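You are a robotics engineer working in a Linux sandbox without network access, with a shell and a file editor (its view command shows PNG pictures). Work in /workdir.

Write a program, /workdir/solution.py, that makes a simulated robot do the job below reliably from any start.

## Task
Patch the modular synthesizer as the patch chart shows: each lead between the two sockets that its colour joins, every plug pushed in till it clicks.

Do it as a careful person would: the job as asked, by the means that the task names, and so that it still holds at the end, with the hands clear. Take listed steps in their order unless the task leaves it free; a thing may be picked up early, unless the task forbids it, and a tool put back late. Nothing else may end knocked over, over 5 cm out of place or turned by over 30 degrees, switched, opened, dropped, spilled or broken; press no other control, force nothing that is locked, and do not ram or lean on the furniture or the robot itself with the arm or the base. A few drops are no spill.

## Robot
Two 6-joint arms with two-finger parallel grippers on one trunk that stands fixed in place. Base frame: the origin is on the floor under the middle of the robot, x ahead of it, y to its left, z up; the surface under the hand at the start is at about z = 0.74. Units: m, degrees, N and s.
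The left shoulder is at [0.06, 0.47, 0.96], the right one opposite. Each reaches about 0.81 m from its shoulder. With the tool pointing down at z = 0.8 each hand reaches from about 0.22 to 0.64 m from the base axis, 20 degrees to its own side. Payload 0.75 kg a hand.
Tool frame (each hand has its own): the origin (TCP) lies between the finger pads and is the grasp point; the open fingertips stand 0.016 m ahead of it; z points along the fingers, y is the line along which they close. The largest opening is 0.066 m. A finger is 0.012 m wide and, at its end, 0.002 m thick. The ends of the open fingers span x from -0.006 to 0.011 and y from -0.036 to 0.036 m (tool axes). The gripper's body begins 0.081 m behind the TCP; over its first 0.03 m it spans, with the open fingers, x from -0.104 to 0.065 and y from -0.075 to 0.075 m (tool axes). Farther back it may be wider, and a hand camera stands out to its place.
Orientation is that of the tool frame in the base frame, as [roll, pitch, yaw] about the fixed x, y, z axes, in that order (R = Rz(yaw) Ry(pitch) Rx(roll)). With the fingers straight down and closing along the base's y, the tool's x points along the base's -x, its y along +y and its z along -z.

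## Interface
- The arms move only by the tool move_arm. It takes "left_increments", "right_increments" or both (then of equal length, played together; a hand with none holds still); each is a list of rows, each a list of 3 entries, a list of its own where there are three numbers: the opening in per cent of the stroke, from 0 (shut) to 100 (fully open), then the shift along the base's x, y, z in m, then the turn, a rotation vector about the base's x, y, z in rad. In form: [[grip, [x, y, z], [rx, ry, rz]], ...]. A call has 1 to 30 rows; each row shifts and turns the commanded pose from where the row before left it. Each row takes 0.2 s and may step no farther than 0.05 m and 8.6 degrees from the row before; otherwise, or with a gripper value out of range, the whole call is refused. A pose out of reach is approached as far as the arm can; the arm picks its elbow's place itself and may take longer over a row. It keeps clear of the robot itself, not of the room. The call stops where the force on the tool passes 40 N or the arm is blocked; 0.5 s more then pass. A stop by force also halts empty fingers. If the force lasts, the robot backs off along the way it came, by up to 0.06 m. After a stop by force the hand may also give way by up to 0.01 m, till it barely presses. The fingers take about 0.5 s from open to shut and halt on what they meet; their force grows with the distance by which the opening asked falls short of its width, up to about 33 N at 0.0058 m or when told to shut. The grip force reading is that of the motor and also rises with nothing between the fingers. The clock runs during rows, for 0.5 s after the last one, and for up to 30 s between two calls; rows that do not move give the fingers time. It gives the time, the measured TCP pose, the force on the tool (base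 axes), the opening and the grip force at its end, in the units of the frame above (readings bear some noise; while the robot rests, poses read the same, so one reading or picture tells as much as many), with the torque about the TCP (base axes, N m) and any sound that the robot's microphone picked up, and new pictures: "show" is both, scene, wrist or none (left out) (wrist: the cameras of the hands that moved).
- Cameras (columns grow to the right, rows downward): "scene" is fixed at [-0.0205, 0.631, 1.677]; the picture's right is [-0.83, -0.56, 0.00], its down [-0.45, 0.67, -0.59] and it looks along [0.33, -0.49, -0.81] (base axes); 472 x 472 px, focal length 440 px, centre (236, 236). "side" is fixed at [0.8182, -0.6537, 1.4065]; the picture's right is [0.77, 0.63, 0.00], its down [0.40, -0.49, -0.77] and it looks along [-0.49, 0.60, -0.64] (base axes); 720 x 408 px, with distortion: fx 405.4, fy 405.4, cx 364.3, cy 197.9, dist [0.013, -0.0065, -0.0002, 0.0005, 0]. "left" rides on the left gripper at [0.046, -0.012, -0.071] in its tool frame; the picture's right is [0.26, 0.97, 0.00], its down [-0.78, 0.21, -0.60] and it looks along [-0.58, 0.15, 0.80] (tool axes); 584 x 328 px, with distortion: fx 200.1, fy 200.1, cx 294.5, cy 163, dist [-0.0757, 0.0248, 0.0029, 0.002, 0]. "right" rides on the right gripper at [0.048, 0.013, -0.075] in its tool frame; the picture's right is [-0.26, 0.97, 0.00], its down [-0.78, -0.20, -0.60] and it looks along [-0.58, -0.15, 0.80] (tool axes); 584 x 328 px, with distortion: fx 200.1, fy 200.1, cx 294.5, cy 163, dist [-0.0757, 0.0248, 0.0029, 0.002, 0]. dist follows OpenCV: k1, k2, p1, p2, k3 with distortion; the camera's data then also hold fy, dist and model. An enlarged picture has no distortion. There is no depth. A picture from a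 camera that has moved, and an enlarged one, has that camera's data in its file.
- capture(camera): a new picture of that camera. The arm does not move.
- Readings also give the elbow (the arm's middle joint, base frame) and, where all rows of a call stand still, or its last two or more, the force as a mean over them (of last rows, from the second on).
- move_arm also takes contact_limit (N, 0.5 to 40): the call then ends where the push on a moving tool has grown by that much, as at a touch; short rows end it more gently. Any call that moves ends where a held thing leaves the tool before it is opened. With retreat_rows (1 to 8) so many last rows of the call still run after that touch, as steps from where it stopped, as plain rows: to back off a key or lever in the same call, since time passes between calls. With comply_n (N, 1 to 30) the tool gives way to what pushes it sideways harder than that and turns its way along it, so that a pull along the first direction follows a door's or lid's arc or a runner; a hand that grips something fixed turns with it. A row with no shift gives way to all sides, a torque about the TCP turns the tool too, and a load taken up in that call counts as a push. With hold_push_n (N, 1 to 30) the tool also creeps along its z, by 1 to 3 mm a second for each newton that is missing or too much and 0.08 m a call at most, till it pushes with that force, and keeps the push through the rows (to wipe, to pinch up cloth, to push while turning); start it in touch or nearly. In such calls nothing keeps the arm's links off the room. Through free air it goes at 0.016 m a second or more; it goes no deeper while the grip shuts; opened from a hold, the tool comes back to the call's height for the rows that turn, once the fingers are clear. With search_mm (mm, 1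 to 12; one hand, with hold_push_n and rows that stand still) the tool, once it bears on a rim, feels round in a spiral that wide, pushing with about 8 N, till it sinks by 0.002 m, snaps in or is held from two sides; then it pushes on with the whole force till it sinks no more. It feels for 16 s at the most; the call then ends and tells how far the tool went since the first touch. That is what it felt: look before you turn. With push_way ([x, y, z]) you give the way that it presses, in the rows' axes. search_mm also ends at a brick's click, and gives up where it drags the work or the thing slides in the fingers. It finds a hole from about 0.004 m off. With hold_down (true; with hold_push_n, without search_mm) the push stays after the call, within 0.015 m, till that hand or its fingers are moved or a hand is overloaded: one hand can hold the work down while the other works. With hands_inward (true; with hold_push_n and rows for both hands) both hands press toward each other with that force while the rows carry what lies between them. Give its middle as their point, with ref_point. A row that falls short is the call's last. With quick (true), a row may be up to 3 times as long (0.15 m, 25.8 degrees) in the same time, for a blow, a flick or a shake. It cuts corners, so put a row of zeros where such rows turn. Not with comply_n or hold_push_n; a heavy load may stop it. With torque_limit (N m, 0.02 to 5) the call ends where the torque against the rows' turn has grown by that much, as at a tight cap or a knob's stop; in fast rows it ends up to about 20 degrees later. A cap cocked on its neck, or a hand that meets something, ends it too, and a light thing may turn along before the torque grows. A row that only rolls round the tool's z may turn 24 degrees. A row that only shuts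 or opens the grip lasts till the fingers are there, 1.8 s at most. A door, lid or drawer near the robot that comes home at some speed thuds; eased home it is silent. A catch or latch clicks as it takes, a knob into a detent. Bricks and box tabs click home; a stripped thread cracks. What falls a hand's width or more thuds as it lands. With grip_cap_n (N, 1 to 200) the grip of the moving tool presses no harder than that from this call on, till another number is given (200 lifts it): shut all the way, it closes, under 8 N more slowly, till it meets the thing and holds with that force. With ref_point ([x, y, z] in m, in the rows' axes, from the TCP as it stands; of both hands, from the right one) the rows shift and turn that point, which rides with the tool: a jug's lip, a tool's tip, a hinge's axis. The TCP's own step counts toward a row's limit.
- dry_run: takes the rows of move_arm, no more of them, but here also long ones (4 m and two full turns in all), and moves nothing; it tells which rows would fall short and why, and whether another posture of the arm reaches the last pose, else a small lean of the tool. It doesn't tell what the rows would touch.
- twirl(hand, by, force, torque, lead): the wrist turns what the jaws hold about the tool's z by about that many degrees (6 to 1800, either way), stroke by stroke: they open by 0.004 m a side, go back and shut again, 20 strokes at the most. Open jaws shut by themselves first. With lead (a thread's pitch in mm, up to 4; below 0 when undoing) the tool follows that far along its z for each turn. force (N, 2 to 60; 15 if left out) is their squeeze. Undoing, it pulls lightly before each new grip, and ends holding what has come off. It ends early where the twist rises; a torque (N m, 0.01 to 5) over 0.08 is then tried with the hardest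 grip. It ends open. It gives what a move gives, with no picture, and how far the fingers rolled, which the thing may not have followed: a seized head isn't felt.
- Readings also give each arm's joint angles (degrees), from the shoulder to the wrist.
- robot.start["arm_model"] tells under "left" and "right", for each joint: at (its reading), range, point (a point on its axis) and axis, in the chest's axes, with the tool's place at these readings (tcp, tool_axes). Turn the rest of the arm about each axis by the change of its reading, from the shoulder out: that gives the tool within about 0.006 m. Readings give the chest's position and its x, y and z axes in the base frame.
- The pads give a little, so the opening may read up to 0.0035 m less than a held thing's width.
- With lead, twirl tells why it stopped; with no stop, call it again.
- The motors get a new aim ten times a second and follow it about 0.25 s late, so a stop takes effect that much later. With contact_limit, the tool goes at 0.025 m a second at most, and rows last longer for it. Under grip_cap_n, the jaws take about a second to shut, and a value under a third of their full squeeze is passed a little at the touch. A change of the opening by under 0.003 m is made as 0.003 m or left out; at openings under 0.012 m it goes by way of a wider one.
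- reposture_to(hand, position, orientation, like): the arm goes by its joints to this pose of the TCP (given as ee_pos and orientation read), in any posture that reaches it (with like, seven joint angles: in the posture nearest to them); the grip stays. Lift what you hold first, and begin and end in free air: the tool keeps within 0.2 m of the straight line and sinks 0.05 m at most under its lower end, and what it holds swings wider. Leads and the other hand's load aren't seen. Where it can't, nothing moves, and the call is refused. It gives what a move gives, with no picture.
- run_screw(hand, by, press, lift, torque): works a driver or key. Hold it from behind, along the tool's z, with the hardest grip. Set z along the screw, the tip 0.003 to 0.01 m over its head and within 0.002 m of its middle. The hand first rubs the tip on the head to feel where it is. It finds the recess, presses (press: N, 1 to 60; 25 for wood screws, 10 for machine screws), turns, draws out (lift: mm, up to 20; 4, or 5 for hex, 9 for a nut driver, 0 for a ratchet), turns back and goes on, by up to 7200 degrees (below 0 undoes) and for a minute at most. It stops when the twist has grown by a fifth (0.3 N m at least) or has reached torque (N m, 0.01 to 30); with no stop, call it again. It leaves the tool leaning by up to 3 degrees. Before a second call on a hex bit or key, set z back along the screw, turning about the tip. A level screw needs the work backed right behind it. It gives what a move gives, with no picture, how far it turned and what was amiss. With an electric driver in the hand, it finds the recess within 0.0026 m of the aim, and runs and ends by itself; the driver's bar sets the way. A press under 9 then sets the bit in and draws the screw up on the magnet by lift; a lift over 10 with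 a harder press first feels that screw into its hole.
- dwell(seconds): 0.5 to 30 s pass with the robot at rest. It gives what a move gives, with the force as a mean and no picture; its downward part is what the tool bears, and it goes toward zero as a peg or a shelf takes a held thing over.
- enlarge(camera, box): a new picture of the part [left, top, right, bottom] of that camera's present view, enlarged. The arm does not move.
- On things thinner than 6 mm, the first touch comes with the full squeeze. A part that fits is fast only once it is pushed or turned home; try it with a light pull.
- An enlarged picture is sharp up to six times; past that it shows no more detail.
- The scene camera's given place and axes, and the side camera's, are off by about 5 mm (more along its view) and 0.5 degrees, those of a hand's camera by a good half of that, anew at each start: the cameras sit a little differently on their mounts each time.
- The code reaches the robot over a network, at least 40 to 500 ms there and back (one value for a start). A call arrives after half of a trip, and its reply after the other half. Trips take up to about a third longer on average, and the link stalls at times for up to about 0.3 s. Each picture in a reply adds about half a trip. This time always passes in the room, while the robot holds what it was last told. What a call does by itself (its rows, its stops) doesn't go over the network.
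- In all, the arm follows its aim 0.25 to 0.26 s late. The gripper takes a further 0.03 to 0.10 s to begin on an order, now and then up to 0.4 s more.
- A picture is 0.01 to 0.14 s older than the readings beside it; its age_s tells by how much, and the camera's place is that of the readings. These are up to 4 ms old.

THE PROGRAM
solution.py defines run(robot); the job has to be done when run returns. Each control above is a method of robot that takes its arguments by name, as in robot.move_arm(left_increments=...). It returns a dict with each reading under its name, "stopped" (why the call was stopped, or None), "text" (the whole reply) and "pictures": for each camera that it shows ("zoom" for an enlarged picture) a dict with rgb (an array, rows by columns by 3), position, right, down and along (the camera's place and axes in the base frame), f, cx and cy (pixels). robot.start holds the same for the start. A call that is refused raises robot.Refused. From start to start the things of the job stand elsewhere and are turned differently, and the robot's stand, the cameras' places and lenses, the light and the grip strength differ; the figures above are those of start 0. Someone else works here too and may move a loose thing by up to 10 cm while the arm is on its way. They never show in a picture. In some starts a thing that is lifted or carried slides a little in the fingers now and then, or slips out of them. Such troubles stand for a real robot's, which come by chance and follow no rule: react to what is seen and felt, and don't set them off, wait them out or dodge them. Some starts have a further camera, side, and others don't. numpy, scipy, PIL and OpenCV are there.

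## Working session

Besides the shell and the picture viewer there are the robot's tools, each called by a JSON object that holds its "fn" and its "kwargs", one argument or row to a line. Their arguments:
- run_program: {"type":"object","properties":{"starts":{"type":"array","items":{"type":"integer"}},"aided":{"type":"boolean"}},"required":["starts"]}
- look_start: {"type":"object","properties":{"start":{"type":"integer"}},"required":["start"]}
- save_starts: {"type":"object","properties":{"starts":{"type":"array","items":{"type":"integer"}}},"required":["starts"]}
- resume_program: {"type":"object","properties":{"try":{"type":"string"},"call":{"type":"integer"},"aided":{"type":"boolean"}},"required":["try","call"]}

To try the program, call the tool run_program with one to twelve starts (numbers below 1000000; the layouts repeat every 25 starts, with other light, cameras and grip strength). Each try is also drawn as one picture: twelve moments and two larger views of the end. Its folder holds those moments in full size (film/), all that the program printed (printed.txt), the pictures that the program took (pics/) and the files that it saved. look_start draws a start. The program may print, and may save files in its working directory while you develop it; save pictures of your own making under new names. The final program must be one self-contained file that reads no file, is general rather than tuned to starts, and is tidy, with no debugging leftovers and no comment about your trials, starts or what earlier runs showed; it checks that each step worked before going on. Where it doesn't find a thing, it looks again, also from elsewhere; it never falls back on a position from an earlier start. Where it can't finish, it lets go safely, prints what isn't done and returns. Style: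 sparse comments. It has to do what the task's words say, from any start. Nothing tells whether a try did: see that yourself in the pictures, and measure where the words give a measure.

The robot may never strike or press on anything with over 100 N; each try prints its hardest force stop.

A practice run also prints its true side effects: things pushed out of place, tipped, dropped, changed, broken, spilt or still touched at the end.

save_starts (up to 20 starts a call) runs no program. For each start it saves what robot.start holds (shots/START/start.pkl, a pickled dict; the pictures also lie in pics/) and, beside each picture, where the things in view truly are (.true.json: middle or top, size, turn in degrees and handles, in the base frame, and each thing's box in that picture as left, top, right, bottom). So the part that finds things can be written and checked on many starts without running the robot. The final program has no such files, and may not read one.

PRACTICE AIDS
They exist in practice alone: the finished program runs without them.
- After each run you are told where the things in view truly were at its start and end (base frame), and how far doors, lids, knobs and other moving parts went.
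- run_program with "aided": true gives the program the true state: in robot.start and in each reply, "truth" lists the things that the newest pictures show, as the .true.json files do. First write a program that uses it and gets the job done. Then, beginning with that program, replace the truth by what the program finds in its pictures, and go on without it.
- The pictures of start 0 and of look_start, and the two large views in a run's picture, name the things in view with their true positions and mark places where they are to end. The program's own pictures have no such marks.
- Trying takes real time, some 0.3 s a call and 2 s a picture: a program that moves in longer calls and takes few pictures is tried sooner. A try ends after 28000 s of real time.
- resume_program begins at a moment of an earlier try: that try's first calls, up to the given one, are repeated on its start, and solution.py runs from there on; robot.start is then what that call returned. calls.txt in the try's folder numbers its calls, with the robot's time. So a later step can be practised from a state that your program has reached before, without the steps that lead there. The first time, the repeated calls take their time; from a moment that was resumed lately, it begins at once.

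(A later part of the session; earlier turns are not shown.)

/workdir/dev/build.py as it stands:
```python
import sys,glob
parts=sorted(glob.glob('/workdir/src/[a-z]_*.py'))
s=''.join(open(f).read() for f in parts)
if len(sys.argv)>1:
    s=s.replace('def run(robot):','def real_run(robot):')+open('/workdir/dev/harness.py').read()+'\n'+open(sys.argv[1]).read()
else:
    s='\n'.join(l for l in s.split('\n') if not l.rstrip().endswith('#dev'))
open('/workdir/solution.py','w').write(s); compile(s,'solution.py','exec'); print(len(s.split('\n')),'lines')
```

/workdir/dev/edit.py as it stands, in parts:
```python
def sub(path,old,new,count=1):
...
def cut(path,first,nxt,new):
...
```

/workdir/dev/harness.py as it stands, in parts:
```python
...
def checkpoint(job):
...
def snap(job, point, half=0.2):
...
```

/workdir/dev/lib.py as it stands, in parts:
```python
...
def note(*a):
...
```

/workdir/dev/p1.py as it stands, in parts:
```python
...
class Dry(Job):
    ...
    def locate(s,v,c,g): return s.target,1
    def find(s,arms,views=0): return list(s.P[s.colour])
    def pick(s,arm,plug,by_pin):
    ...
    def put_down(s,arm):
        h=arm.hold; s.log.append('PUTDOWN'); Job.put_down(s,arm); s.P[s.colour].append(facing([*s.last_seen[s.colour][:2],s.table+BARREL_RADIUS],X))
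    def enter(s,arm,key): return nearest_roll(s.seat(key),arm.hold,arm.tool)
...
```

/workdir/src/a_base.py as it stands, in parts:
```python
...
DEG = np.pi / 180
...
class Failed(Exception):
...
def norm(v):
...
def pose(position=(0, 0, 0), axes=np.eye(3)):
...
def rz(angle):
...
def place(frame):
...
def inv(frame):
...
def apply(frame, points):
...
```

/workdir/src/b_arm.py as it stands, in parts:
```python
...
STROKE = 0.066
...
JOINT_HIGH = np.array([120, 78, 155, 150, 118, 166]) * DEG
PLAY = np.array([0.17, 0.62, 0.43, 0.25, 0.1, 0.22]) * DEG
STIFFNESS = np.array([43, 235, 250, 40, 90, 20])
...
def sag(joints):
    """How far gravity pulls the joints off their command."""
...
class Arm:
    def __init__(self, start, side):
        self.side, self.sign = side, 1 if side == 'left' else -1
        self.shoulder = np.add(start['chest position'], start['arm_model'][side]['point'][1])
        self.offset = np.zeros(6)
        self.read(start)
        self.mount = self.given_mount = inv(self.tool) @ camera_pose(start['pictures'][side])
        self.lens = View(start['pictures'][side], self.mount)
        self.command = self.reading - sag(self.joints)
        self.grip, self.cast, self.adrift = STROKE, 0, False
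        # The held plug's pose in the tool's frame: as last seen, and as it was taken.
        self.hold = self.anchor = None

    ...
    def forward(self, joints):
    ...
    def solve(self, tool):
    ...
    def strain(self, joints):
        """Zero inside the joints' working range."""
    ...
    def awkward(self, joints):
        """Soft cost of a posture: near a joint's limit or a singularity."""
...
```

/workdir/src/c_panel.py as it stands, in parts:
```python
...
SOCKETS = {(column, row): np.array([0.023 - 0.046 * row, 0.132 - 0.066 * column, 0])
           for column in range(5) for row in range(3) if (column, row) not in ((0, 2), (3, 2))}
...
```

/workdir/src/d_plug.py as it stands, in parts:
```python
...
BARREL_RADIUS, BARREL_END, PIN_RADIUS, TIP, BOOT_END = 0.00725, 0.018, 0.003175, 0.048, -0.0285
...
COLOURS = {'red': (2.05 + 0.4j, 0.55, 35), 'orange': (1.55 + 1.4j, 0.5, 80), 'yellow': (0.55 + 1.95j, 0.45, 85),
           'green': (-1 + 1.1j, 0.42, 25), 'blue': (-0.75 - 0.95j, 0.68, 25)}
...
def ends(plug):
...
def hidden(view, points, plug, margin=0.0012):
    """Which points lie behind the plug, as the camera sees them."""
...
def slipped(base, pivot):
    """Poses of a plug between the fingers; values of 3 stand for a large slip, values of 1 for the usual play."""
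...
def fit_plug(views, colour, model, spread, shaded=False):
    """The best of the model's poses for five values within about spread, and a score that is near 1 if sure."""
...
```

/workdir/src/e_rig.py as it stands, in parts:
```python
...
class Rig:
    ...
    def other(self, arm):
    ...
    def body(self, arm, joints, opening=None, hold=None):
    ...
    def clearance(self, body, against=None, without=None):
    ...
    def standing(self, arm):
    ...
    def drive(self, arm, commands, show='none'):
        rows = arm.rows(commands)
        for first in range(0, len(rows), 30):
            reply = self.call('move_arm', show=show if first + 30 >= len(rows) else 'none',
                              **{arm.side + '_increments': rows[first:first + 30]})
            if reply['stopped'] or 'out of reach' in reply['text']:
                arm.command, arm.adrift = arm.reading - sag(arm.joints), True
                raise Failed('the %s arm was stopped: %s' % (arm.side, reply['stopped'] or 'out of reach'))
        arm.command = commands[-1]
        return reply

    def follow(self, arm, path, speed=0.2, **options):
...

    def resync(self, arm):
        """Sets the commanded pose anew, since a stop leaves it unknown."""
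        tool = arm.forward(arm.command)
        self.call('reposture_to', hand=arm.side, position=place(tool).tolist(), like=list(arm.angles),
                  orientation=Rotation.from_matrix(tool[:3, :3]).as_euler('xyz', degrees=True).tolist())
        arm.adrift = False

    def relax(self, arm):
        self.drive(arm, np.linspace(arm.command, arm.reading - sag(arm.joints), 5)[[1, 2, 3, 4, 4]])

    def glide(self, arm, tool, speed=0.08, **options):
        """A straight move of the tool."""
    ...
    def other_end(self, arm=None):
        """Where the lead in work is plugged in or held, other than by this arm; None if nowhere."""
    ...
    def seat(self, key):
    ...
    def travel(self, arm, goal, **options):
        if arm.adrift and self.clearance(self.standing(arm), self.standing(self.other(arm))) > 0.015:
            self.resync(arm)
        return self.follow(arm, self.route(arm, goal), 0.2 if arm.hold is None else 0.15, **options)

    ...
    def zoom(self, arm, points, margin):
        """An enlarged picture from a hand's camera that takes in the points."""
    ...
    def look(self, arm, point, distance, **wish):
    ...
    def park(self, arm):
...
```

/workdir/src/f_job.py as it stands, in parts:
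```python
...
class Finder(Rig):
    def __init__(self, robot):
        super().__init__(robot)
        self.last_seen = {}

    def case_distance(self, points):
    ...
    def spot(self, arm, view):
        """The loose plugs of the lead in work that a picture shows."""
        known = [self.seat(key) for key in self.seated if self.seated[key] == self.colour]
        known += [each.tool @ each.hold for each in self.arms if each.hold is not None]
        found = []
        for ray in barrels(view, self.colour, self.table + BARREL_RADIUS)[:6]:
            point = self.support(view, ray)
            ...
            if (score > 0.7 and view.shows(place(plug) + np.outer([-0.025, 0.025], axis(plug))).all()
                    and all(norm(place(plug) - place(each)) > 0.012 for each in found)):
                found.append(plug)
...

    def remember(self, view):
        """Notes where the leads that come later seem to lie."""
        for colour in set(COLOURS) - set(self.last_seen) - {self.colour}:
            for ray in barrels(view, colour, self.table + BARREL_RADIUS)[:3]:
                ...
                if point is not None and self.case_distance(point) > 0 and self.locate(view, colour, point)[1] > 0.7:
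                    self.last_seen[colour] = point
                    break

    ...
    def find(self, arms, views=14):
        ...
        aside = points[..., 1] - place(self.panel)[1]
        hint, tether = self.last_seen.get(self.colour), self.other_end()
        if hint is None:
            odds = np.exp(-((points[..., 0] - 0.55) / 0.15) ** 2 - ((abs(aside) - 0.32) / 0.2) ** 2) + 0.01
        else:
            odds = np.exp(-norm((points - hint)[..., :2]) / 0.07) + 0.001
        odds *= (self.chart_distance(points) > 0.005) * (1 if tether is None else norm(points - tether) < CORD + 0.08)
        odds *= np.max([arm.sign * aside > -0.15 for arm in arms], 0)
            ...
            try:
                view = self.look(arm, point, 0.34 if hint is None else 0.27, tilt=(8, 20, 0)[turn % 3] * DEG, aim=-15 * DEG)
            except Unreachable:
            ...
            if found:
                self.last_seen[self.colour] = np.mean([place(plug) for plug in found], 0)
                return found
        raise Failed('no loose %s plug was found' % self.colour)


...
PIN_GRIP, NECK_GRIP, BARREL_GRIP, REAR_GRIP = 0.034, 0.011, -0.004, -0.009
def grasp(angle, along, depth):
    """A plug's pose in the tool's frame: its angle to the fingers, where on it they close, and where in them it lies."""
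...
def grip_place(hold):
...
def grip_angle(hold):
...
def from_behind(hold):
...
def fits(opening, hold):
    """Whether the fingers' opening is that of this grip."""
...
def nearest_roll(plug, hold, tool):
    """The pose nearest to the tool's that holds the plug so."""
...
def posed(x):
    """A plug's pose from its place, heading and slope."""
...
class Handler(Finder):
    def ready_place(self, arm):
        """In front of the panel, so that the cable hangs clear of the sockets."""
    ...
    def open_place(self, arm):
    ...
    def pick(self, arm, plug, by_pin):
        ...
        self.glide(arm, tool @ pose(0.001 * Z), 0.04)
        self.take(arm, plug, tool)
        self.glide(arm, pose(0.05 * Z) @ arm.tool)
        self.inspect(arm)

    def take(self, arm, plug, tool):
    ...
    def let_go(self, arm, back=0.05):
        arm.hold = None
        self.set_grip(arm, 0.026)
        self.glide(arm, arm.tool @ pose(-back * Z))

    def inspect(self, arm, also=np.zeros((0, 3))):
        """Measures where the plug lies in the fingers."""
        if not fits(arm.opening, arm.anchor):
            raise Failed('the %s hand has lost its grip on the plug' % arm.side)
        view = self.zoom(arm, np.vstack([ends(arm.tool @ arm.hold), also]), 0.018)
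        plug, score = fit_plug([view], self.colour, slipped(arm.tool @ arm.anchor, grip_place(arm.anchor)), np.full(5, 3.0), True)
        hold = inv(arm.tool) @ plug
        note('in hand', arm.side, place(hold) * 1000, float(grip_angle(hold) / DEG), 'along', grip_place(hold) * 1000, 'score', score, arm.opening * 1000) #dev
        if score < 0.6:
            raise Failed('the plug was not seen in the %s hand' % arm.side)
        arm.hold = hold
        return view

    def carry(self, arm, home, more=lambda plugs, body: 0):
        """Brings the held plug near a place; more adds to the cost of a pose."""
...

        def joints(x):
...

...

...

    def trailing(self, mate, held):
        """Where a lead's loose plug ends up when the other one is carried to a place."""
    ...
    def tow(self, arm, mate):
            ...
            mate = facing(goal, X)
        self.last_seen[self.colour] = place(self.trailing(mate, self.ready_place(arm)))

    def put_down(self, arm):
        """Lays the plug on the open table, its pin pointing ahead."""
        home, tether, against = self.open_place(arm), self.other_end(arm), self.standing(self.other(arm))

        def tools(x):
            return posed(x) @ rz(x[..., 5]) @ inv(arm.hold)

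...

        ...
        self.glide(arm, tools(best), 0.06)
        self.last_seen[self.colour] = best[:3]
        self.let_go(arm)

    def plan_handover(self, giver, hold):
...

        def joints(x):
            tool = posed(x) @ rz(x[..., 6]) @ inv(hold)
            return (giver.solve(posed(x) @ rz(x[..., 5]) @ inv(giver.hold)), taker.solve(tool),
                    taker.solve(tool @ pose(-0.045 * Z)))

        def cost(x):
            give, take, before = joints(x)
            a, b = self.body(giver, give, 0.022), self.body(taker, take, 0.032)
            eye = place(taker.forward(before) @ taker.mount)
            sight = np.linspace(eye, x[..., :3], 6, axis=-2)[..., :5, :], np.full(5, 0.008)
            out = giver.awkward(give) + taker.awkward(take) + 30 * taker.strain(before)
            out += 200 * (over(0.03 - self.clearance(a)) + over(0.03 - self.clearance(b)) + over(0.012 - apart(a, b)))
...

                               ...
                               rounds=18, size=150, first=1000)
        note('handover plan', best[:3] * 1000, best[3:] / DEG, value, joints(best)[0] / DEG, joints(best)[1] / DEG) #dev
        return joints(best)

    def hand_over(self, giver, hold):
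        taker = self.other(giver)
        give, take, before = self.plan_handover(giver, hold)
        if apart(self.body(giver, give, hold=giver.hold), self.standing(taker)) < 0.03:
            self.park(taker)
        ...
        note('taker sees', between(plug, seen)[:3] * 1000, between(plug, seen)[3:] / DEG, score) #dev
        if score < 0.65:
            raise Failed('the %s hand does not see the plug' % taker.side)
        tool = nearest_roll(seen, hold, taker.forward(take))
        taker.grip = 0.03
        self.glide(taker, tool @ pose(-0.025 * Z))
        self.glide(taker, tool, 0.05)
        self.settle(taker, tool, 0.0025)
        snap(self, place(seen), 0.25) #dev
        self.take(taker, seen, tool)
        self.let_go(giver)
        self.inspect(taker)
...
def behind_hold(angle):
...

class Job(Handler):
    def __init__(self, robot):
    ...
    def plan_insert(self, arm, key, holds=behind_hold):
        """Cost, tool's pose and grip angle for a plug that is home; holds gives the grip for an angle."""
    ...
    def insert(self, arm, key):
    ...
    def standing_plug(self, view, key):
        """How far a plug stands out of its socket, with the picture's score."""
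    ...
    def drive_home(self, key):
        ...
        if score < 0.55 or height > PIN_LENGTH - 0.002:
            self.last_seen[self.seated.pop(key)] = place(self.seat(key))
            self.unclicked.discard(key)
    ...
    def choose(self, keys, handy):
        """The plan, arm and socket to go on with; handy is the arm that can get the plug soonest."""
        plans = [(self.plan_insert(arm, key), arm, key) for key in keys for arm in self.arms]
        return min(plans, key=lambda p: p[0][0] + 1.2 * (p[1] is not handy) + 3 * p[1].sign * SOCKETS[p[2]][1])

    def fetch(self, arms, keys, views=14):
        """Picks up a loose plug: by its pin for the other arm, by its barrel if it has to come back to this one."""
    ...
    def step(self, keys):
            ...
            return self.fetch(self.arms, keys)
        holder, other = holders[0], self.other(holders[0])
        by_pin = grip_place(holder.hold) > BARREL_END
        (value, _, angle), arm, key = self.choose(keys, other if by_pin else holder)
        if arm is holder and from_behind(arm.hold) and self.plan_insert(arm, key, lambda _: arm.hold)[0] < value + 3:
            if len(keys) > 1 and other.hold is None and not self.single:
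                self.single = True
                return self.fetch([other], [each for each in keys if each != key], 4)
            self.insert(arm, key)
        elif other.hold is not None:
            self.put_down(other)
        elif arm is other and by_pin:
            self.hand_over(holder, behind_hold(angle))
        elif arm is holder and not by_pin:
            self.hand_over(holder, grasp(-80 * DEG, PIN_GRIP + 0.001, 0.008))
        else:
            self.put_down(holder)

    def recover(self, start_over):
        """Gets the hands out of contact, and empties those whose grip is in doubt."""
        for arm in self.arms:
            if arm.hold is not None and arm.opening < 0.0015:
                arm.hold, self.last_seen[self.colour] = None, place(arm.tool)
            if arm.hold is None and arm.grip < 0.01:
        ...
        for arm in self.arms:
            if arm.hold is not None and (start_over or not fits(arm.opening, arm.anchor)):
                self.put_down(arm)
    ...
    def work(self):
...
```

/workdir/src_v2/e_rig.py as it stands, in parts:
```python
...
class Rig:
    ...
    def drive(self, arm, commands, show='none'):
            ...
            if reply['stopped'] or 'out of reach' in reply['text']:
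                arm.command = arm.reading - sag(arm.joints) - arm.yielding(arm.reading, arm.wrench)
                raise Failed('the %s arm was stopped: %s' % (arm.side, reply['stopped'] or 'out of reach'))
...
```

View /workdir/runs/016_start38/snap_089_side.jpg

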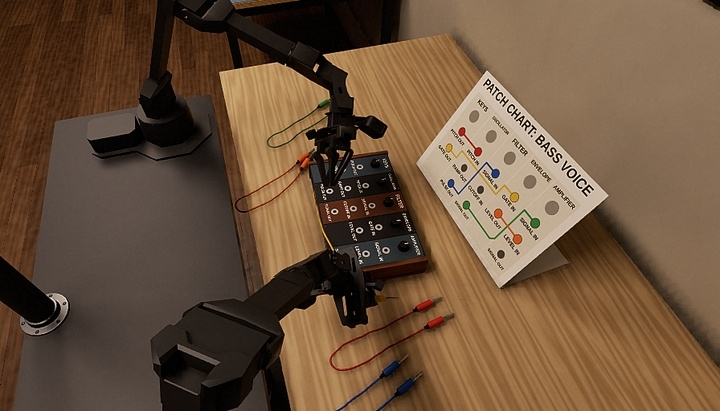

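```bash
cd /workdir; cp -r src src_v3; cat dev/edit.py; python3 - <<'E'
import sys; sys.path.insert(0,'dev')
from edit import *
B,Ee,F='src/b_arm.py','src/e_rig.py','src/f_job.py'
sub(B,"PLAY = np","JOINT_STOPS = np.array([[-170, -90, 5, -172, 3, -172], [170, 80.5, 164, 172, 124.5, 172]]) * DEG\nPLAY = np")
sub(B,"self.grip, self.cast, self.adrift = STROKE, 0, False","self.grip, self.cast, self.unsure = STROKE, 0, False")
sub(Ee,"""        rows = arm.rows(commands)
""","""        commands = np.clip(commands, *JOINT_STOPS)
        rows = arm.rows(commands)
""")
sub(Ee,"arm.command, arm.adrift = arm.reading - sag(arm.joints), True","arm.command = arm.reading")
cut(Ee,"    def resync(self, arm):","    def relax(self, arm):","")
sub(Ee,"""        if arm.adrift and self.clearance(self.standing(arm), self.standing(self.other(arm))) > 0.015:
            self.resync(arm)
""","")
# hints
sub(F,"        self.last_seen = {}\n","        self.hints = {colour: [] for colour in COLOURS}\n")
sub(F,"""                    and all(norm(place(plug) - place(each)) > 0.012 for each in found)):""","""                    and not any(hidden(view, place(plug), each) for each in known + found)):""")
sub(F,"for colour in set(COLOURS) - set(self.last_seen) - {self.colour}:","for colour in [each for each in COLOURS if not self.hints[each] and each not in (self.colour, *self.seated.values())]:")
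sub(F,"self.last_seen[colour] = point\n","self.hints[colour] = [point]\n")
sub(F,"""        hint, tether = self.last_seen.get(self.colour), self.other_end()
        if hint is None:
            odds = np.exp(-((points[..., 0] - 0.55) / 0.15) ** 2 - ((abs(aside) - 0.32) / 0.2) ** 2) + 0.01
        else:
            odds = np.exp(-norm((points - hint)[..., :2]) / 0.07) + 0.001
""","""        hints, tether = self.hints[self.colour], self.other_end()
        if hints or tether is not None:
            odds = sum(np.exp(-norm((points - hint)[..., :2]) / 0.07) for hint in hints) + np.full(aside.shape, 0.002)
        else:
            odds = np.exp(-((points[..., 0] - 0.55) / 0.15) ** 2 - ((abs(aside) - 0.32) / 0.2) ** 2) + 0.01
""")
sub(F,"0.34 if hint is None else 0.27","0.27 if hints else 0.34")
sub(F,"""                self.last_seen[self.colour] = np.mean([place(plug) for plug in found], 0)
""","""                others = [hint for hint in hints if len(found) < 2 and norm(hint - place(found[0])) > 0.1]
                self.hints[self.colour] = others[-1:] + [place(plug) for plug in found]
""")
sub(F,"""        self.take(arm, plug, tool)
        self.glide(arm, pose(0.05 * Z) @ arm.tool)
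""","""        self.take(arm, plug, tool)
        self.hints[self.colour] = [hint for hint in self.hints[self.colour] if norm(hint - place(plug)) > 0.02] or [place(plug)]
        self.glide(arm, pose(0.05 * Z) @ arm.tool)
""")
sub(F,"self.last_seen[self.colour] = place(self.trailing(mate, self.ready_place(arm)))","self.hints[self.colour] = [place(self.trailing(mate, self.ready_place(arm)))]")
sub(F,"        self.last_seen[self.colour] = best[:3]\n","        self.hints[self.colour].append(best[:3])\n")
sub(F,"self.last_seen[self.seated.pop(key)] = place(self.seat(key))","self.hints[self.seated.pop(key)].append(place(self.seat(key)))")
sub(F,"arm.hold, self.last_seen[self.colour] = None, place(arm.tool)","arm.hold = None\n                self.hints[self.colour].append(place(arm.tool))")
# put down near a loose mate
sub(F,"""        home, tether, against = self.open_place(arm), self.other_end(arm), self.standing(self.other(arm))
""","""        home, tether, against = self.open_place(arm), self.other_end(arm), self.standing(self.other(arm))
        if tether is None and self.hints[self.colour]:
            tether = self.hints[self.colour][-1]
""")
# inspect
sub(F,"""        if not fits(arm.opening, arm.anchor):
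            raise Failed('the %s hand has lost its grip on the plug' % arm.side)
        view = self.zoom(arm, np.vstack([ends(arm.tool @ arm.hold), also]), 0.018)
        plug, score = fit_plug([view], self.colour, slipped(arm.tool @ arm.anchor, grip_place(arm.anchor)), np.full(5, 3.0), True)
        hold = inv(arm.tool) @ plug
        note('in hand', arm.side, place(hold) * 1000, float(grip_angle(hold) / DEG), 'along', grip_place(hold) * 1000, 'score', score, arm.opening * 1000) #dev
        if score < 0.6:
            raise Failed('the plug was not seen in the %s hand' % arm.side)
        arm.hold = hold
        return view
""","""        arm.unsure = True
        if not fits(arm.opening, arm.anchor):
            raise Failed('the %s hand has lost its grip on the plug' % arm.side)
        for margin, spread in ((0.018, 3.0), (0.04, 3.6)):
            view = self.zoom(arm, np.vstack([ends(arm.tool @ arm.hold), also]), margin)
            plug, score = fit_plug([view], self.colour, slipped(arm.tool @ arm.anchor, grip_place(arm.anchor)),
                                   np.full(5, spread), True)
            hold = inv(arm.tool) @ plug
            note('in hand', arm.side, place(hold) * 1000, float(grip_angle(hold) / DEG), 'along', grip_place(hold) * 1000, 'score', score, arm.opening * 1000) #dev
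            if score > 0.6:
                arm.hold, arm.unsure = hold, False
                return view
        raise Failed('the plug was not seen in the %s hand' % arm.side)
""")
# handover
sub(F,"""            tool = posed(x) @ rz(x[..., 6]) @ inv(hold)
            return (giver.solve(posed(x) @ rz(x[..., 5]) @ inv(giver.hold)), taker.solve(tool),
                    taker.solve(tool @ pose(-0.045 * Z)))

        def cost(x):
            give, take, before = joints(x)
""","""            tools = (giver, posed(x) @ rz(x[..., 5]) @ inv(giver.hold)), (taker, posed(x) @ rz(x[..., 6]) @ inv(hold))
            return [arm.solve(tool @ pose(-back * Z)) for arm, tool in tools for back in (0, 0.045)]

        def cost(x):
            give, after, take, before = joints(x)
""")
sub(F,"taker.awkward(take) + 30 * taker.strain(before)","taker.awkward(take) + 30 * taker.strain(before) + 10 * giver.strain(after)")
sub(F,"""joints(best)[0] / DEG, joints(best)[1] / DEG) #dev
        return joints(best)
""","""joints(best)[0] / DEG, joints(best)[2] / DEG) #dev
        return value, joints(best)
""")
sub(F,"""        give, take, before = self.plan_handover(giver, hold)
""","""        value, (give, _, take, before) = self.plan_handover(giver, hold)
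        if value > 3:
            giver.unsure = True
            raise Failed('the plug cannot be passed on as the %s hand holds it' % giver.side)
""")
sub(F,"""        if score < 0.65:
            raise Failed('the %s hand does not see the plug' % taker.side)
        tool = nearest_roll(seen, hold, taker.forward(take))
""","""        if score > 0.65:
            plug = seen
        else:
            self.inspect(giver)
            plug = giver.tool @ giver.hold
        tool = nearest_roll(plug, hold, taker.forward(take))
""")
sub(F,"""        snap(self, place(seen), 0.25) #dev
        self.take(taker, seen, tool)
""","""        snap(self, place(plug), 0.25) #dev
        self.take(taker, plug, tool)
""")
cut(F,"        holder, other = holders[0], self.other(holders[0])","    def recover(self, start_over):","""        holder, other = holders[0], self.other(holders[0])
        by_pin = grip_place(holder.hold) > BARREL_END
        if from_behind(holder.hold):
            value, key = min((self.plan_insert(holder, key, lambda _: holder.hold)[0] + reach_order(holder, key), key) for key in keys)
            if value < 4:
                if len(keys) > 1 and other.hold is None and not self.single:
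                    self.single = True
                    return self.fetch([other], [each for each in keys if each != key], 4)
                return self.insert(holder, key)
        (_, _, angle), arm, _ = self.choose(keys, other if by_pin else holder)
        if other.hold is not None:
            self.put_down(other)
        elif arm is other and by_pin:
            self.hand_over(holder, behind_hold(angle))
        elif arm is holder and not by_pin:
            self.hand_over(holder, grasp(-80 * DEG, PIN_GRIP + 0.001, 0.008))
        else:
            self.put_down(holder)

""")
sub(F,"3 * p[1].sign * SOCKETS[p[2]][1])","reach_order(*p[1:]))")
sub(F,"class Job(Handler):","""def reach_order(arm, key):
    \"\"\"Sockets far from an arm come first, so that it need not reach over a plug.\"\"\"
    return 3 * arm.sign * SOCKETS[key][1]


class Job(Handler):""")
sub(F,"(start_over or not fits(arm.opening, arm.anchor))","(start_over or arm.unsure)")
E
grep -n "last_seen\|adrift\|resync" src/*
```

```text
def sub(path,old,new,count=1):
    p='/workdir/src/'+path; s=open(p).read()
    assert s.count(old)>=1,('missing',old[:60]); assert count==0 or s.count(old)==count,('ambiguous',old[:60],s.count(old))
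    open(p,'w').write(s.replace(old,new))
def cut(path,first,nxt,new):
    p='/workdir/src/'+path; s=open(p).read(); assert s.count(first)==1,('first',first,s.count(first))
    a=s.index(first); b=s.index(nxt,a+1) if nxt else len(s); open(p,'w').write(s[:a]+new+s[b:])
src/b_arm.py:42:        self.grip, self.cast, self.adrift = STROKE, 0, False
src/e_rig.py:81:                arm.command, arm.adrift = arm.reading - sag(arm.joints), True
src/e_rig.py:91:    def resync(self, arm):
src/e_rig.py:96:        arm.adrift = False
src/e_rig.py:162:        if arm.adrift and self.clearance(self.standing(arm), self.standing(self.other(arm))) > 0.015:
src/e_rig.py:163:            self.resync(arm)
src/f_job.py:8:        self.last_seen = {}
src/f_job.py:55:        for colour in set(COLOURS) - set(self.last_seen) - {self.colour}:
src/f_job.py:59:                    self.last_seen[colour] = point
src/f_job.py:75:        hint, tether = self.last_seen.get(self.colour), self.other_end()
src/f_job.py:98:                self.last_seen[self.colour] = np.mean([place(plug) for plug in found], 0)
src/f_job.py:276:        self.last_seen[self.colour] = place(self.trailing(mate, self.ready_place(arm)))
src/f_job.py:296:        self.last_seen[self.colour] = best[:3]
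src/f_job.py:518:            self.last_seen[self.seated.pop(key)] = place(self.seat(key))
src/f_job.py:576:                arm.hold, self.last_seen[self.colour] = None, place(arm.tool)Traceback (most recent call last):
  File "<stdin>", line 4, in <module>
  File "/workdir/dev/edit.py", line 2, in sub
    p='/workdir/src/'+path; s=open(p).read()
                              ~~~~^^^
FileNotFoundError: [Errno 2] No such file or directory: '/workdir/src/src/b_arm.py'
```

```bash
cd /workdir; sed -i "s#'/workdir/src/'+path#'/workdir/src/'+path.split('/')[-1]#" dev/edit.py; d=$(ls -td /tmp/bash_jobs.$UID/* | sed -n 2p); ls $d; grep -l "JOINT_STOPS" -r /tmp/bash_jobs.$UID/ 2>/dev/null | head
```

```text
dev
pics
runs
shots
solution.py
src
src_v1
src_v2
src_v3
start0
view
```

```bash
cd /workdir; cat > /tmp/ed1.py <<'E'
import sys; sys.path.insert(0,'dev')
from edit import *
B,Ee,F='b_arm.py','e_rig.py','f_job.py'
sub(B,"PLAY = np","JOINT_STOPS = np.array([[-170, -90, 5, -172, 3, -172], [170, 80.5, 164, 172, 124.5, 172]]) * DEG\nPLAY = np")
sub(B,"self.grip, self.cast, self.adrift = STROKE, 0, False","self.grip, self.cast, self.unsure = STROKE, 0, False")
sub(Ee,"""        rows = arm.rows(commands)
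""","""        commands = np.clip(commands, *JOINT_STOPS)
        rows = arm.rows(commands)
""")
sub(Ee,"arm.command, arm.adrift = arm.reading - sag(arm.joints), True","arm.command = arm.reading")
cut(Ee,"    def resync(self, arm):","    def relax(self, arm):","")
cut(Ee,"        if arm.adrift and","        return self.follow(arm, self.route","")
sub(F,"        self.last_seen = {}\n","        self.hints = {colour: [] for colour in COLOURS}\n")
sub(F,"""and all(norm(place(plug) - place(each)) > 0.012 for each in found)):""","""and not any(hidden(view, place(plug), each) for each in known + found)):""")
sub(F,"for colour in set(COLOURS) - set(self.last_seen) - {self.colour}:","for colour in [each for each in COLOURS if not self.hints[each] and each not in (self.colour, *self.seated.values())]:")
sub(F,"self.last_seen[colour] = point\n","self.hints[colour] = [point]\n")
cut(F,"        hint, tether = self.last_seen.get","        odds *= (self.chart_distance","""        hints, tether = self.hints[self.colour], self.other_end()
        if hints or tether is not None:
            odds = sum(np.exp(-norm((points - hint)[..., :2]) / 0.07) for hint in hints) + np.full(aside.shape, 0.002)
        else:
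            odds = np.exp(-((points[..., 0] - 0.55) / 0.15) ** 2 - ((abs(aside) - 0.32) / 0.2) ** 2) + 0.01
""")
sub(F,"0.34 if hint is None else 0.27","0.27 if hints else 0.34")
sub(F,"""                self.last_seen[self.colour] = np.mean([place(plug) for plug in found], 0)
""","""                others = [hint for hint in hints if len(found) < 2 and norm(hint - place(found[0])) > 0.1]
                self.hints[self.colour] = others[-1:] + [place(plug) for plug in found]
""")
sub(F,"""        self.take(arm, plug, tool)
""","""        self.take(arm, plug, tool)
        self.hints[self.colour] = [hint for hint in self.hints[self.colour] if norm(hint - place(plug)) > 0.02] or [place(plug)]
""")
sub(F,"self.last_seen[self.colour] = place(self.trailing(mate, self.ready_place(arm)))","self.hints[self.colour] = [place(self.trailing(mate, self.ready_place(arm)))]")
sub(F,"        self.last_seen[self.colour] = best[:3]\n","        self.hints[self.colour].append(best[:3])\n")
sub(F,"self.last_seen[self.seated.pop(key)] = place(self.seat(key))","self.hints[self.seated.pop(key)].append(place(self.seat(key)))")
sub(F,"arm.hold, self.last_seen[self.colour] = None, place(arm.tool)","arm.hold = None\n                self.hints[self.colour].append(place(arm.tool))")
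sub(F,"""self.other_end(arm), self.standing(self.other(arm))

        def tools""","""self.other_end(arm), self.standing(self.other(arm))
        if tether is None and self.hints[self.colour]:
            tether = self.hints[self.colour][-1]

        def tools""")
cut(F,"        if not fits(arm.opening, arm.anchor):\n            raise","    def carry(","""        arm.unsure = True
        if not fits(arm.opening, arm.anchor):
            raise Failed('the %s hand has lost its grip on the plug' % arm.side)
        for margin, spread in ((0.018, 3.0), (0.04, 3.6)):
            view = self.zoom(arm, np.vstack([ends(arm.tool @ arm.hold), also]), margin)
            plug, score = fit_plug([view], self.colour, slipped(arm.tool @ arm.anchor, grip_place(arm.anchor)),
                                   np.full(5, spread), True)
            hold = inv(arm.tool) @ plug
            note('in hand', arm.side, place(hold) * 1000, float(grip_angle(hold) / DEG), 'along', grip_place(hold) * 1000, 'score', score, arm.opening * 1000) #dev
            if score > 0.6:
                arm.hold, arm.unsure = hold, False
                return view
        raise Failed('the plug was not seen in the %s hand' % arm.side)

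""")
cut(F,"            tool = posed(x) @ rz(x[..., 6]) @ inv(hold)","            a, b = self.body(giver","""            tools = (giver, posed(x) @ rz(x[..., 5]) @ inv(giver.hold)), (taker, posed(x) @ rz(x[..., 6]) @ inv(hold))
            return [arm.solve(tool @ pose(-back * Z)) for arm, tool in tools for back in (0, 0.045)]

        def cost(x):
            give, after, take, before = joints(x)
""")
sub(F,"taker.awkward(take) + 30 * taker.strain(before)","taker.awkward(take) + 30 * taker.strain(before) + 10 * giver.strain(after)")
sub(F,"""joints(best)[1] / DEG) #dev
        return joints(best)
""","""joints(best)[2] / DEG) #dev
        return value, joints(best)
""")
sub(F,"""        give, take, before = self.plan_handover(giver, hold)
""","""        value, (give, _, take, before) = self.plan_handover(giver, hold)
        if value > 3:
            giver.unsure = True
            raise Failed('the plug cannot be passed on as the %s hand holds it' % giver.side)
""")
cut(F,"        if score < 0.65:","        taker.grip = 0.03\n","""        if score > 0.65:
            plug = seen
        else:
            self.inspect(giver)
            plug = giver.tool @ giver.hold
        tool = nearest_roll(plug, hold, taker.forward(take))
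""")
sub(F,"place(seen), 0.25) #dev\n        self.take(taker, seen, tool)","place(plug), 0.25) #dev\n        self.take(taker, plug, tool)")
cut(F,"        (value, _, angle), arm, key = self.choose(keys, other if","        elif arm is other and by_pin:","""        if from_behind(holder.hold):
            value, key = min((self.plan_insert(holder, key, lambda _: holder.hold)[0] + reach_order(holder, key), key) for key in keys)
            if value < 4:
                if len(keys) > 1 and other.hold is None and not self.single:
                    self.single = True
                    return self.fetch([other], [each for each in keys if each != key], 4)
                return self.insert(holder, key)
        (_, _, angle), arm, _ = self.choose(keys, other if by_pin else holder)
        if other.hold is not None:
            self.put_down(other)
""")
sub(F,"3 * p[1].sign * SOCKETS[p[2]][1])","reach_order(*p[1:]))")
sub(F,"class Job(Handler):",'''def reach_order(arm, key):
    """Sockets far from an arm come first, so that it need not reach over a plug."""
    return 3 * arm.sign * SOCKETS[key][1]


class Job(Handler):''')
sub(F,"(start_over or not fits(arm.opening, arm.anchor))","(start_over or arm.unsure)")
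E
python3 /tmp/ed1.py; grep -n "last_seen\|adrift\|resync" src/*; cat runs/016_start*/notes.txt | grep "handover plan" | awk '{for(i=1;i<=NF;i++) if ($i ~ /\]$/) {c++; if (c==3) print $(i+1)}; c=0}' | sort -n | tr '\n' ' '
```

```text
0.14 0.14 0.15 0.16 0.17 0.17 0.17 0.18 0.20 0.21 0.21 0.22 0.22 0.24 0.32 0.32 0.38 0.40 0.40 0.41 0.45 0.48 0.52 0.66 0.69 0.90 0.93 1.09 1.30 3.48 3.62 3.76 4.93 
```

```bash
cd /workdir; python3 - <<'E'
import sys; sys.path.insert(0,'dev')
from edit import *
sub('f_job.py',"if value > 3:\n            giver","if value > 2.5:\n            giver")
E
cat > dev/x11.py <<'E'
def experiment(robot):
    J=Job(robot); J.work(); note('DONE',len(J.seated),J.unclicked); print('DONE',len(J.seated),J.unclicked,robot.time); checkpoint(J)
    for arm in J.arms:
        if arm.hold is not None: J.put_down(arm); J.park(arm)
    for arm in J.arms:
        arm.grip=STROKE
        for aside,swing,tilt in ((0.06,0,45),(0.03,-25,35)):
            point=apply(J.panel,[[-0.02,aside*arm.sign,0.02]])[0]
            J.look(arm,point,0.2,azimuth=np.arctan2(*(point-arm.shoulder)[1::-1])+swing*DEG*arm.sign,tilt=tilt*DEG)
            for key in sorted(J.seated):
                if SOCKETS[key][1]*arm.sign>-0.01: J.standing_plug(J.zoom(arm,ends(J.seat(key)),0.025),key)
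        J.park(arm)
    snap(J,place(J.panel),0.25)
E
cd dev; sed -i 's/s.last_seen\[s.colour\]\[:2\]/s.hints[s.colour][-1][:2]/; s/def find(s,arms,views=0): return list(s.P\[s.colour\])/def find(s,arms,views=0):\n        s.hints[s.colour]=[place(p) for p in s.P[s.colour]]; return list(s.P[s.colour])/' p1.py; timeout 550 python3 p1.py 13 4 2>&1 | cut -c1-420
```

```text
layout 13 [0.48 0.11 0.8 ]
   orange 5.9 l33 l16 l-1 [l takes -90 35] l2 l36 r29 r12 r6 [r takes 25 -0] l8 l31 l16 l-1 [l takes -91 33] l2 l52 r34 r13 CLICK r4 l56 r14 r12 r6 [r takes 25 -0] l8 l41 r57 r13 CLICK r4
   green 5.1 r33 l45 l16 l-1 [l takes -86 34] l2 l51 r16 r12 r6 [r takes 33 -1] l8 l39 l16 l-1 [l takes -86 35] l2 l53 r32 r13 CLICK r4 r30 l77 r14 r11 r6 [r takes 24 -0] l8 l41 r37 r13 CLICK r4
   blue 5.9 r30 r16 r-1 [r takes -86 34] r2 r41 l12 l12 l6 [l takes 25 -0] r8 r38 r16 r-1 [r takes -90 34] r2 r40 l36 l13 CLICK l4 l33 r92 l13 l11 l6 [l takes 18 -0] r8 r46 l57 l13 CLICK l4
   yellow 7.3 l29 l16 l-1 [l takes -83 33] l2 l38 r16 r12 r6 [r takes 35 -1] l8 l43 l16 l-1 [l takes -85 -9] l2 l40 r37 r13 CLICK r4 l62 r33 r22 r10 [r takes -80 35] l4 r39 l13 l11 l6 [l takes 19 -0] r8 r44 l51 l13 CLICK l4
   red 8.1 l31 r44 r16 r-1 [r takes -81 35] r2 r39 l14 l11 l6 [l takes 23 -0] r8 r40 r16 r-1 [r takes -79 34] r2 r41 l34 l13 CLICK l4 r57 l14 l11 l6 [l takes 22 -0] r8 r43 l37 l13 CLICK l4
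layout 4 [ 0.43 -0.09  0.8 ]
orange lead: the plug cannot be passed on as the left hand holds it
   orange 10.4 l20 l2 l-1 [l takes -52 28] l0 l46 TOWED PUTDOWN l62 l2 l4 l34 l16 l-1 [l takes -87 33] l2 l45 r29 r11 r6 [r takes 19 -0] l8 l34 l16 l-1 [l takes -88 35] l2 l40 r37 r13 CLICK r4 l41 r13 r11 r6 [r takes 18 -0] l8 l46 r39 r13 CLICK r4
   green 5.3 r31 l45 l16 l-1 [l takes -88 34] l2 l51 r14 r11 r6 [r takes 20 -0] l8 l38 l16 l-1 [l takes -91 34] l2 l43 r33 r13 CLICK r4 r31 l93 r14 r11 r6 [r takes 21 -0] l8 l44 r37 r13 CLICK r4
   blue 6.2 r31 r16 r-1 [r takes -86 34] r2 r53 l16 l12 l6 [l takes 36 -1] r8 r37 r16 r-1 [r takes -87 35] r2 r40 l35 l13 CLICK l4 r41 l14 l12 l6 [l takes 25 -0] r8 r41 l44 l13 CLICK l4
   yellow 5.1 l31 l16 l-1 [l takes -85 35] l2 l47 r14 r12 r6 [r takes 25 -0] l8 l38 l16 l-1 [l takes -83 35] l2 l54 r33 r13 CLICK r4 r33 l57 r14 r11 r6 [r takes 20 -0] l8 l44 r37 r13 CLICK r4
   red 6.2 r31 r16 r-1 [r takes -85 33] r2 r34 l14 l12 l6 [l takes 25 -0] r8 r37 r16 r-1 [r takes -88 34] r2 r38 l40 l13 CLICK l4 r88 l14 l11 l6 [l takes 23 -0] r8 r41 l37 l13 CLICK l4
```

```bash
cd /workdir; python3 dev/build.py dev/x11.py
```

```text
1735 lines
```

{"fn": "run_program", "kwargs": {
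  "starts": [50,51,52,53,54,55,58,59,63,64,67,71],
  "aided": true
}}

```text
start 50: the program ran to its end; ended at 1640 s after 795 calls; force stops 1, the hardest at 44 N; side effects: none; picture: runs/018_start50/film.png
truly, at the start (base frame, m): red synthesizer lead middle [0.341, -0.21, 0.743]; red synthesizer plug middle [0.489, -0.205, 0.747], turned 83.0 degrees; red synthesizer plug middle [0.484, -0.249, 0.747], turned 83.0 degrees; yellow synthesizer lead middle [0.291, 0.439, 0.743]; yellow synthesizer plug middle [0.44, 0.432, 0.747], turned 79.0 degrees; yellow synthesizer plug middle [0.431, 0.389, 0.747], turned 79.0 degrees; blue synthesizer lead middle [0.431, -0.393, 0.743]; blue synthesizer plug middle [0.549, -0.302, 0.747], turned 119.0 degrees; blue synthesizer plug middle [0.57, -0.341, 0.747], turned 119.0 degrees; green synthesizer lead middle [0.381, 0.549, 0.743]; green synthesizer plug middle [0.529, 0.534, 0.747], turned 76.0 degrees; green synthesizer plug middle [0.518, 0.491, 0.747], turned 76.0 degrees; orange synthesizer lead middle [0.414, 0.32, 0.743]; orange synthesizer plug middle [0.561, 0.301, 0.747], turned 74.0 degrees; orange synthesizer plug middle [0.549, 0.259, 0.747], turned 74.0 degrees; modular envelope knob middle [0.487, -0.044, 0.807], turned to -0.0 degrees (shut -135.0, open 135.0)
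truly, at the end (base frame, m): red synthesizer lead middle [0.224, -0.231, 0.749]; red synthesizer plug middle [0.292, -0.139, 0.748], turned 106.0 degrees; red synthesizer plug middle [0.28, -0.096, 0.75], turned 152.0 degrees; yellow synthesizer lead middle [0.222, 0.09, 0.749]; yellow synthesizer plug middle [0.303, 0.225, 0.748], turned -17.0 degrees; yellow synthesizer plug middle [0.249, 0.101, 0.762], turned -117.0 degrees; blue synthesizer lead middle [0.284, -0.044, 0.748]; blue synthesizer plug middle [0.298, -0.276, 0.748], turned 133.0 degrees; blue synthesizer plug middle [0.287, 0.155, 0.748], turned -60.0 degrees; green synthesizer lead middle [0.28, -0.136, 0.765]; green synthesizer plug middle [0.297, -0.335, 0.748], turned 131.0 degrees; green synthesizer plug middle [0.348, 0.075, 0.808], turned -24.0 degrees; orange synthesizer lead middle [0.243, -0.076, 0.752]; orange synthesizer plug middle [0.248, 0.094, 0.748], turned 112.0 degrees; orange synthesizer plug middle [0.25, -0.217, 0.748], turned 36.0 degrees; modular amplifier knob middle [0.501, -0.137, 0.807], turned to -0.0 degrees (shut -135.0, open 135.0)
truly, parts that move: modular envelope knob turns from -135 (shut) to 135 (open) degrees: -0 at the start, -0 to -0 on the way, -0 at the end; modular keys knob turns from -135 (shut) to 135 (open) degrees: -0 at the start, -0 to -0 on the way, -0 at the end; modular oscillator knob turns from -135 (shut) to 135 (open) degrees: -0 at the start, -0 to -0 on the way, 0 at the end; modular amplifier knob turns from -135 (shut) to 135 (open) degrees: -0 at the start, -0 to -0 on the way, -0 at the end; modular filter knob turns from -135 (shut) to 135 (open) degrees: 0 at the start, 0 to 0 on the way, 0 at the end
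orange lead: the right arm was stopped: out of reach
orange lead: the left hand has lost its grip on the plug
orange lead: the right arm was stopped: stopped in row 6 (right hand): the held thing left the tool; the commanded pose is now the measured one
orange lead: the plug cannot be passed on as the right hand holds it
orange lead: the left hand has lost its grip on the plug
orange lead: the left arm was stopped: stopped in row 6 (left hand): the force on the tool passed its limit at 44 N (the readings are from after the stop); the commanded pose is now the measured one
green lead: the left hand missed the plug
blue lead: the blue plug cannot be reached
blue lead: the plug was not seen in the right hand
blue lead: the pin did not find its socket
yellow lead: the plug was not seen in the right hand
yellow lead: the left hand missed the plug
yellow lead: the left hand missed the plug
yellow lead: the left hand missed the plug
yellow lead: the left hand missed the plug
yellow lead: the left hand missed the plug
red lead: the left arm was stopped: out of reach
red lead: the left hand missed the plug
red lead: the left hand missed the plug
red lead: the left hand missed the plug
red lead: the left hand missed the plug
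red lead: the right arm was stopped: stopped in row 1 (left hand): the held thing left the tool; the commanded pose is now the measured one
DONE 0 set() 1621.1

start 51: the program ran to its end; ended at 1252 s after 577 calls; force stops 0; side effects: none; picture: runs/018_start51/film.png
truly, at the start (base frame, m): red synthesizer lead middle [0.472, -0.308, 0.743]; red synthesizer plug middle [0.62, -0.292, 0.747], turned 87.0 degrees; red synthesizer plug middle [0.618, -0.336, 0.747], turned 87.0 degrees; yellow synthesizer lead middle [0.478, 0.256, 0.743]; yellow synthesizer plug middle [0.607, 0.33, 0.747], turned 111.0 degrees; yellow synthesizer plug middle [0.623, 0.289, 0.747], turned 111.0 degrees; blue synthesizer lead middle [0.445, -0.504, 0.743]; blue synthesizer plug middle [0.569, -0.421, 0.747], turned 115.0 degrees; blue synthesizer plug middle [0.587, -0.461, 0.747], turned 115.0 degrees; green synthesizer lead middle [0.514, 0.512, 0.743]; green synthesizer plug middle [0.652, 0.456, 0.747], turned 59.0 degrees; green synthesizer plug middle [0.629, 0.418, 0.747], turned 59.0 degrees; orange synthesizer lead middle [0.385, 0.153, 0.743]; orange synthesizer plug middle [0.529, 0.19, 0.747], turned 96.0 degrees; orange synthesizer plug middle [0.534, 0.146, 0.747], turned 96.0 degrees; modular synthesizer middle [0.502, -0.073, 0.771], turned -81.0 degrees
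truly, at the end (base frame, m): red synthesizer lead middle [0.503, 0.068, 0.829]; red synthesizer plug middle [0.512, 0.0, 0.808], turned -11.0 degrees; red synthesizer plug middle [0.504, 0.065, 0.808], turned 155.0 degrees; yellow synthesizer lead middle [0.556, -0.018, 0.828]; yellow synthesizer plug middle [0.527, -0.132, 0.808], turned 8.0 degrees; yellow synthesizer plug middle [0.459, 0.06, 0.808], turned 54.0 degrees; blue synthesizer lead middle [0.429, -0.105, 0.843]; blue synthesizer plug middle [0.519, -0.066, 0.808], turned -132.0 degrees; blue synthesizer plug middle [0.42, -0.011, 0.808], turned -172.0 degrees; green synthesizer lead middle [0.514, -0.086, 0.854]; green synthesizer plug middle [0.428, -0.076, 0.808], turned -21.0 degrees; green synthesizer plug middle [0.534, -0.197, 0.808], turned 165.0 degrees; orange synthesizer lead middle [0.516, -0.092, 0.835]; orange synthesizer plug middle [0.488, -0.202, 0.808], turned 36.0 degrees; orange synthesizer plug middle [0.481, -0.137, 0.808], turned -44.0 degrees; modular amplifier knob middle [0.575, -0.193, 0.807], turned to -0.0 degrees (shut -135.0, open 135.0)
truly, parts that move: modular amplifier knob turns from -135 (shut) to 135 (open) degrees: -0 at the start, -0 to -0 on the way, -0 at the end; modular keys knob turns from -135 (shut) to 135 (open) degrees: -0 at the start, -0 to -0 on the way, -0 at the end; modular oscillator knob turns from -135 (shut) to 135 (open) degrees: -0 at the start, -0 to -0 on the way, -0 at the end; modular envelope knob turns from -135 (shut) to 135 (open) degrees: -0 at the start, -0 to -0 on the way, -0 at the end; modular filter knob turns from -135 (shut) to 135 (open) degrees: -0 at the start, -0 to -0 on the way, -0 at the end
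red lead: the plug has slipped in the fingers
red lead: the plug does not stand in its socket
DONE 10 set() 1215.7

start 52: the program ran to its end; ended at 947 s after 509 calls; force stops 0; side effects: none; picture: runs/018_start52/film.png
truly, at the start (base frame, m): red synthesizer lead middle [0.323, -0.287, 0.743]; red synthesizer plug middle [0.465, -0.238, 0.747], turned 103.0 degrees; red synthesizer plug middle [0.468, -0.28, 0.747], turned 96.0 degrees; yellow synthesizer lead middle [0.462, 0.332, 0.743]; yellow synthesizer plug middle [0.608, 0.359, 0.747], turned 92.0 degrees; yellow synthesizer plug middle [0.609, 0.315, 0.747], turned 92.0 degrees; blue synthesizer lead middle [0.34, -0.343, 0.744]; blue synthesizer plug middle [0.487, -0.391, 0.747], turned 62.0 degrees; blue synthesizer plug middle [0.455, -0.426, 0.747], turned 71.0 degrees; green synthesizer lead middle [0.342, 0.565, 0.743]; green synthesizer plug middle [0.476, 0.501, 0.747], turned 56.0 degrees; green synthesizer plug middle [0.452, 0.464, 0.747], turned 56.0 degrees; orange synthesizer lead middle [0.466, 0.244, 0.743]; orange synthesizer plug middle [0.612, 0.266, 0.747], turned 90.0 degrees; orange synthesizer plug middle [0.613, 0.222, 0.747], turned 90.0 degrees; modular keys knob middle [0.51, 0.136, 0.807], turned to -0.0 degrees (shut -135.0, open 135.0)
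truly, at the end (base frame, m): red synthesizer lead middle [0.427, 0.024, 0.875]; red synthesizer plug middle [0.475, 0.067, 0.808], turned 81.0 degrees; red synthesizer plug middle [0.469, 0.132, 0.808], turned -51.0 degrees; yellow synthesizer lead middle [0.387, 0.032, 0.873]; yellow synthesizer plug middle [0.423, 0.128, 0.808], turned 119.0 degrees; yellow synthesizer plug middle [0.487, -0.065, 0.808], turned -10.0 degrees; blue synthesizer lead middle [0.394, -0.03, 0.87]; blue synthesizer plug middle [0.481, 0.001, 0.808], turned -168.0 degrees; blue synthesizer plug middle [0.383, 0.058, 0.808], turned -170.0 degrees; green synthesizer lead middle [0.489, -0.046, 0.873]; green synthesizer plug middle [0.389, -0.007, 0.808], turned -14.0 degrees; green synthesizer plug middle [0.493, -0.13, 0.808], turned 151.0 degrees; orange synthesizer lead middle [0.439, -0.031, 0.839]; orange synthesizer plug middle [0.441, -0.069, 0.808], turned -19.0 degrees; orange synthesizer plug middle [0.447, -0.135, 0.808], turned 168.0 degrees; modular keys knob middle [0.51, 0.136, 0.807], turned to -0.0 degrees (shut -135.0, open 135.0)
truly, parts that move: modular keys knob turns from -135 (shut) to 135 (open) degrees: -0 at the start, -0 to -0 on the way, -0 at the end; modular oscillator knob turns from -135 (shut) to 135 (open) degrees: -0 at the start, -0 to -0 on the way, -0 at the end; modular amplifier knob turns from -135 (shut) to 135 (open) degrees: -0 at the start, -0 to -0 on the way, -0 at the end; modular envelope knob turns from -135 (shut) to 135 (open) degrees: -0 at the start, -0 to -0 on the way, -0 at the end; modular filter knob turns from -135 (shut) to 135 (open) degrees: -0 at the start, -0 to -0 on the way, -0 at the end
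yellow lead: the plug has slipped in the fingers
yellow lead: the plug has slipped in the fingers
red lead: no loose red plug was found
DONE 10 set() 923.1

start 53: the program ran to its end; ended at 1187 s after 519 calls; force stops 1, the hardest at 40 N; side effects: none; picture: runs/018_start53/film.png
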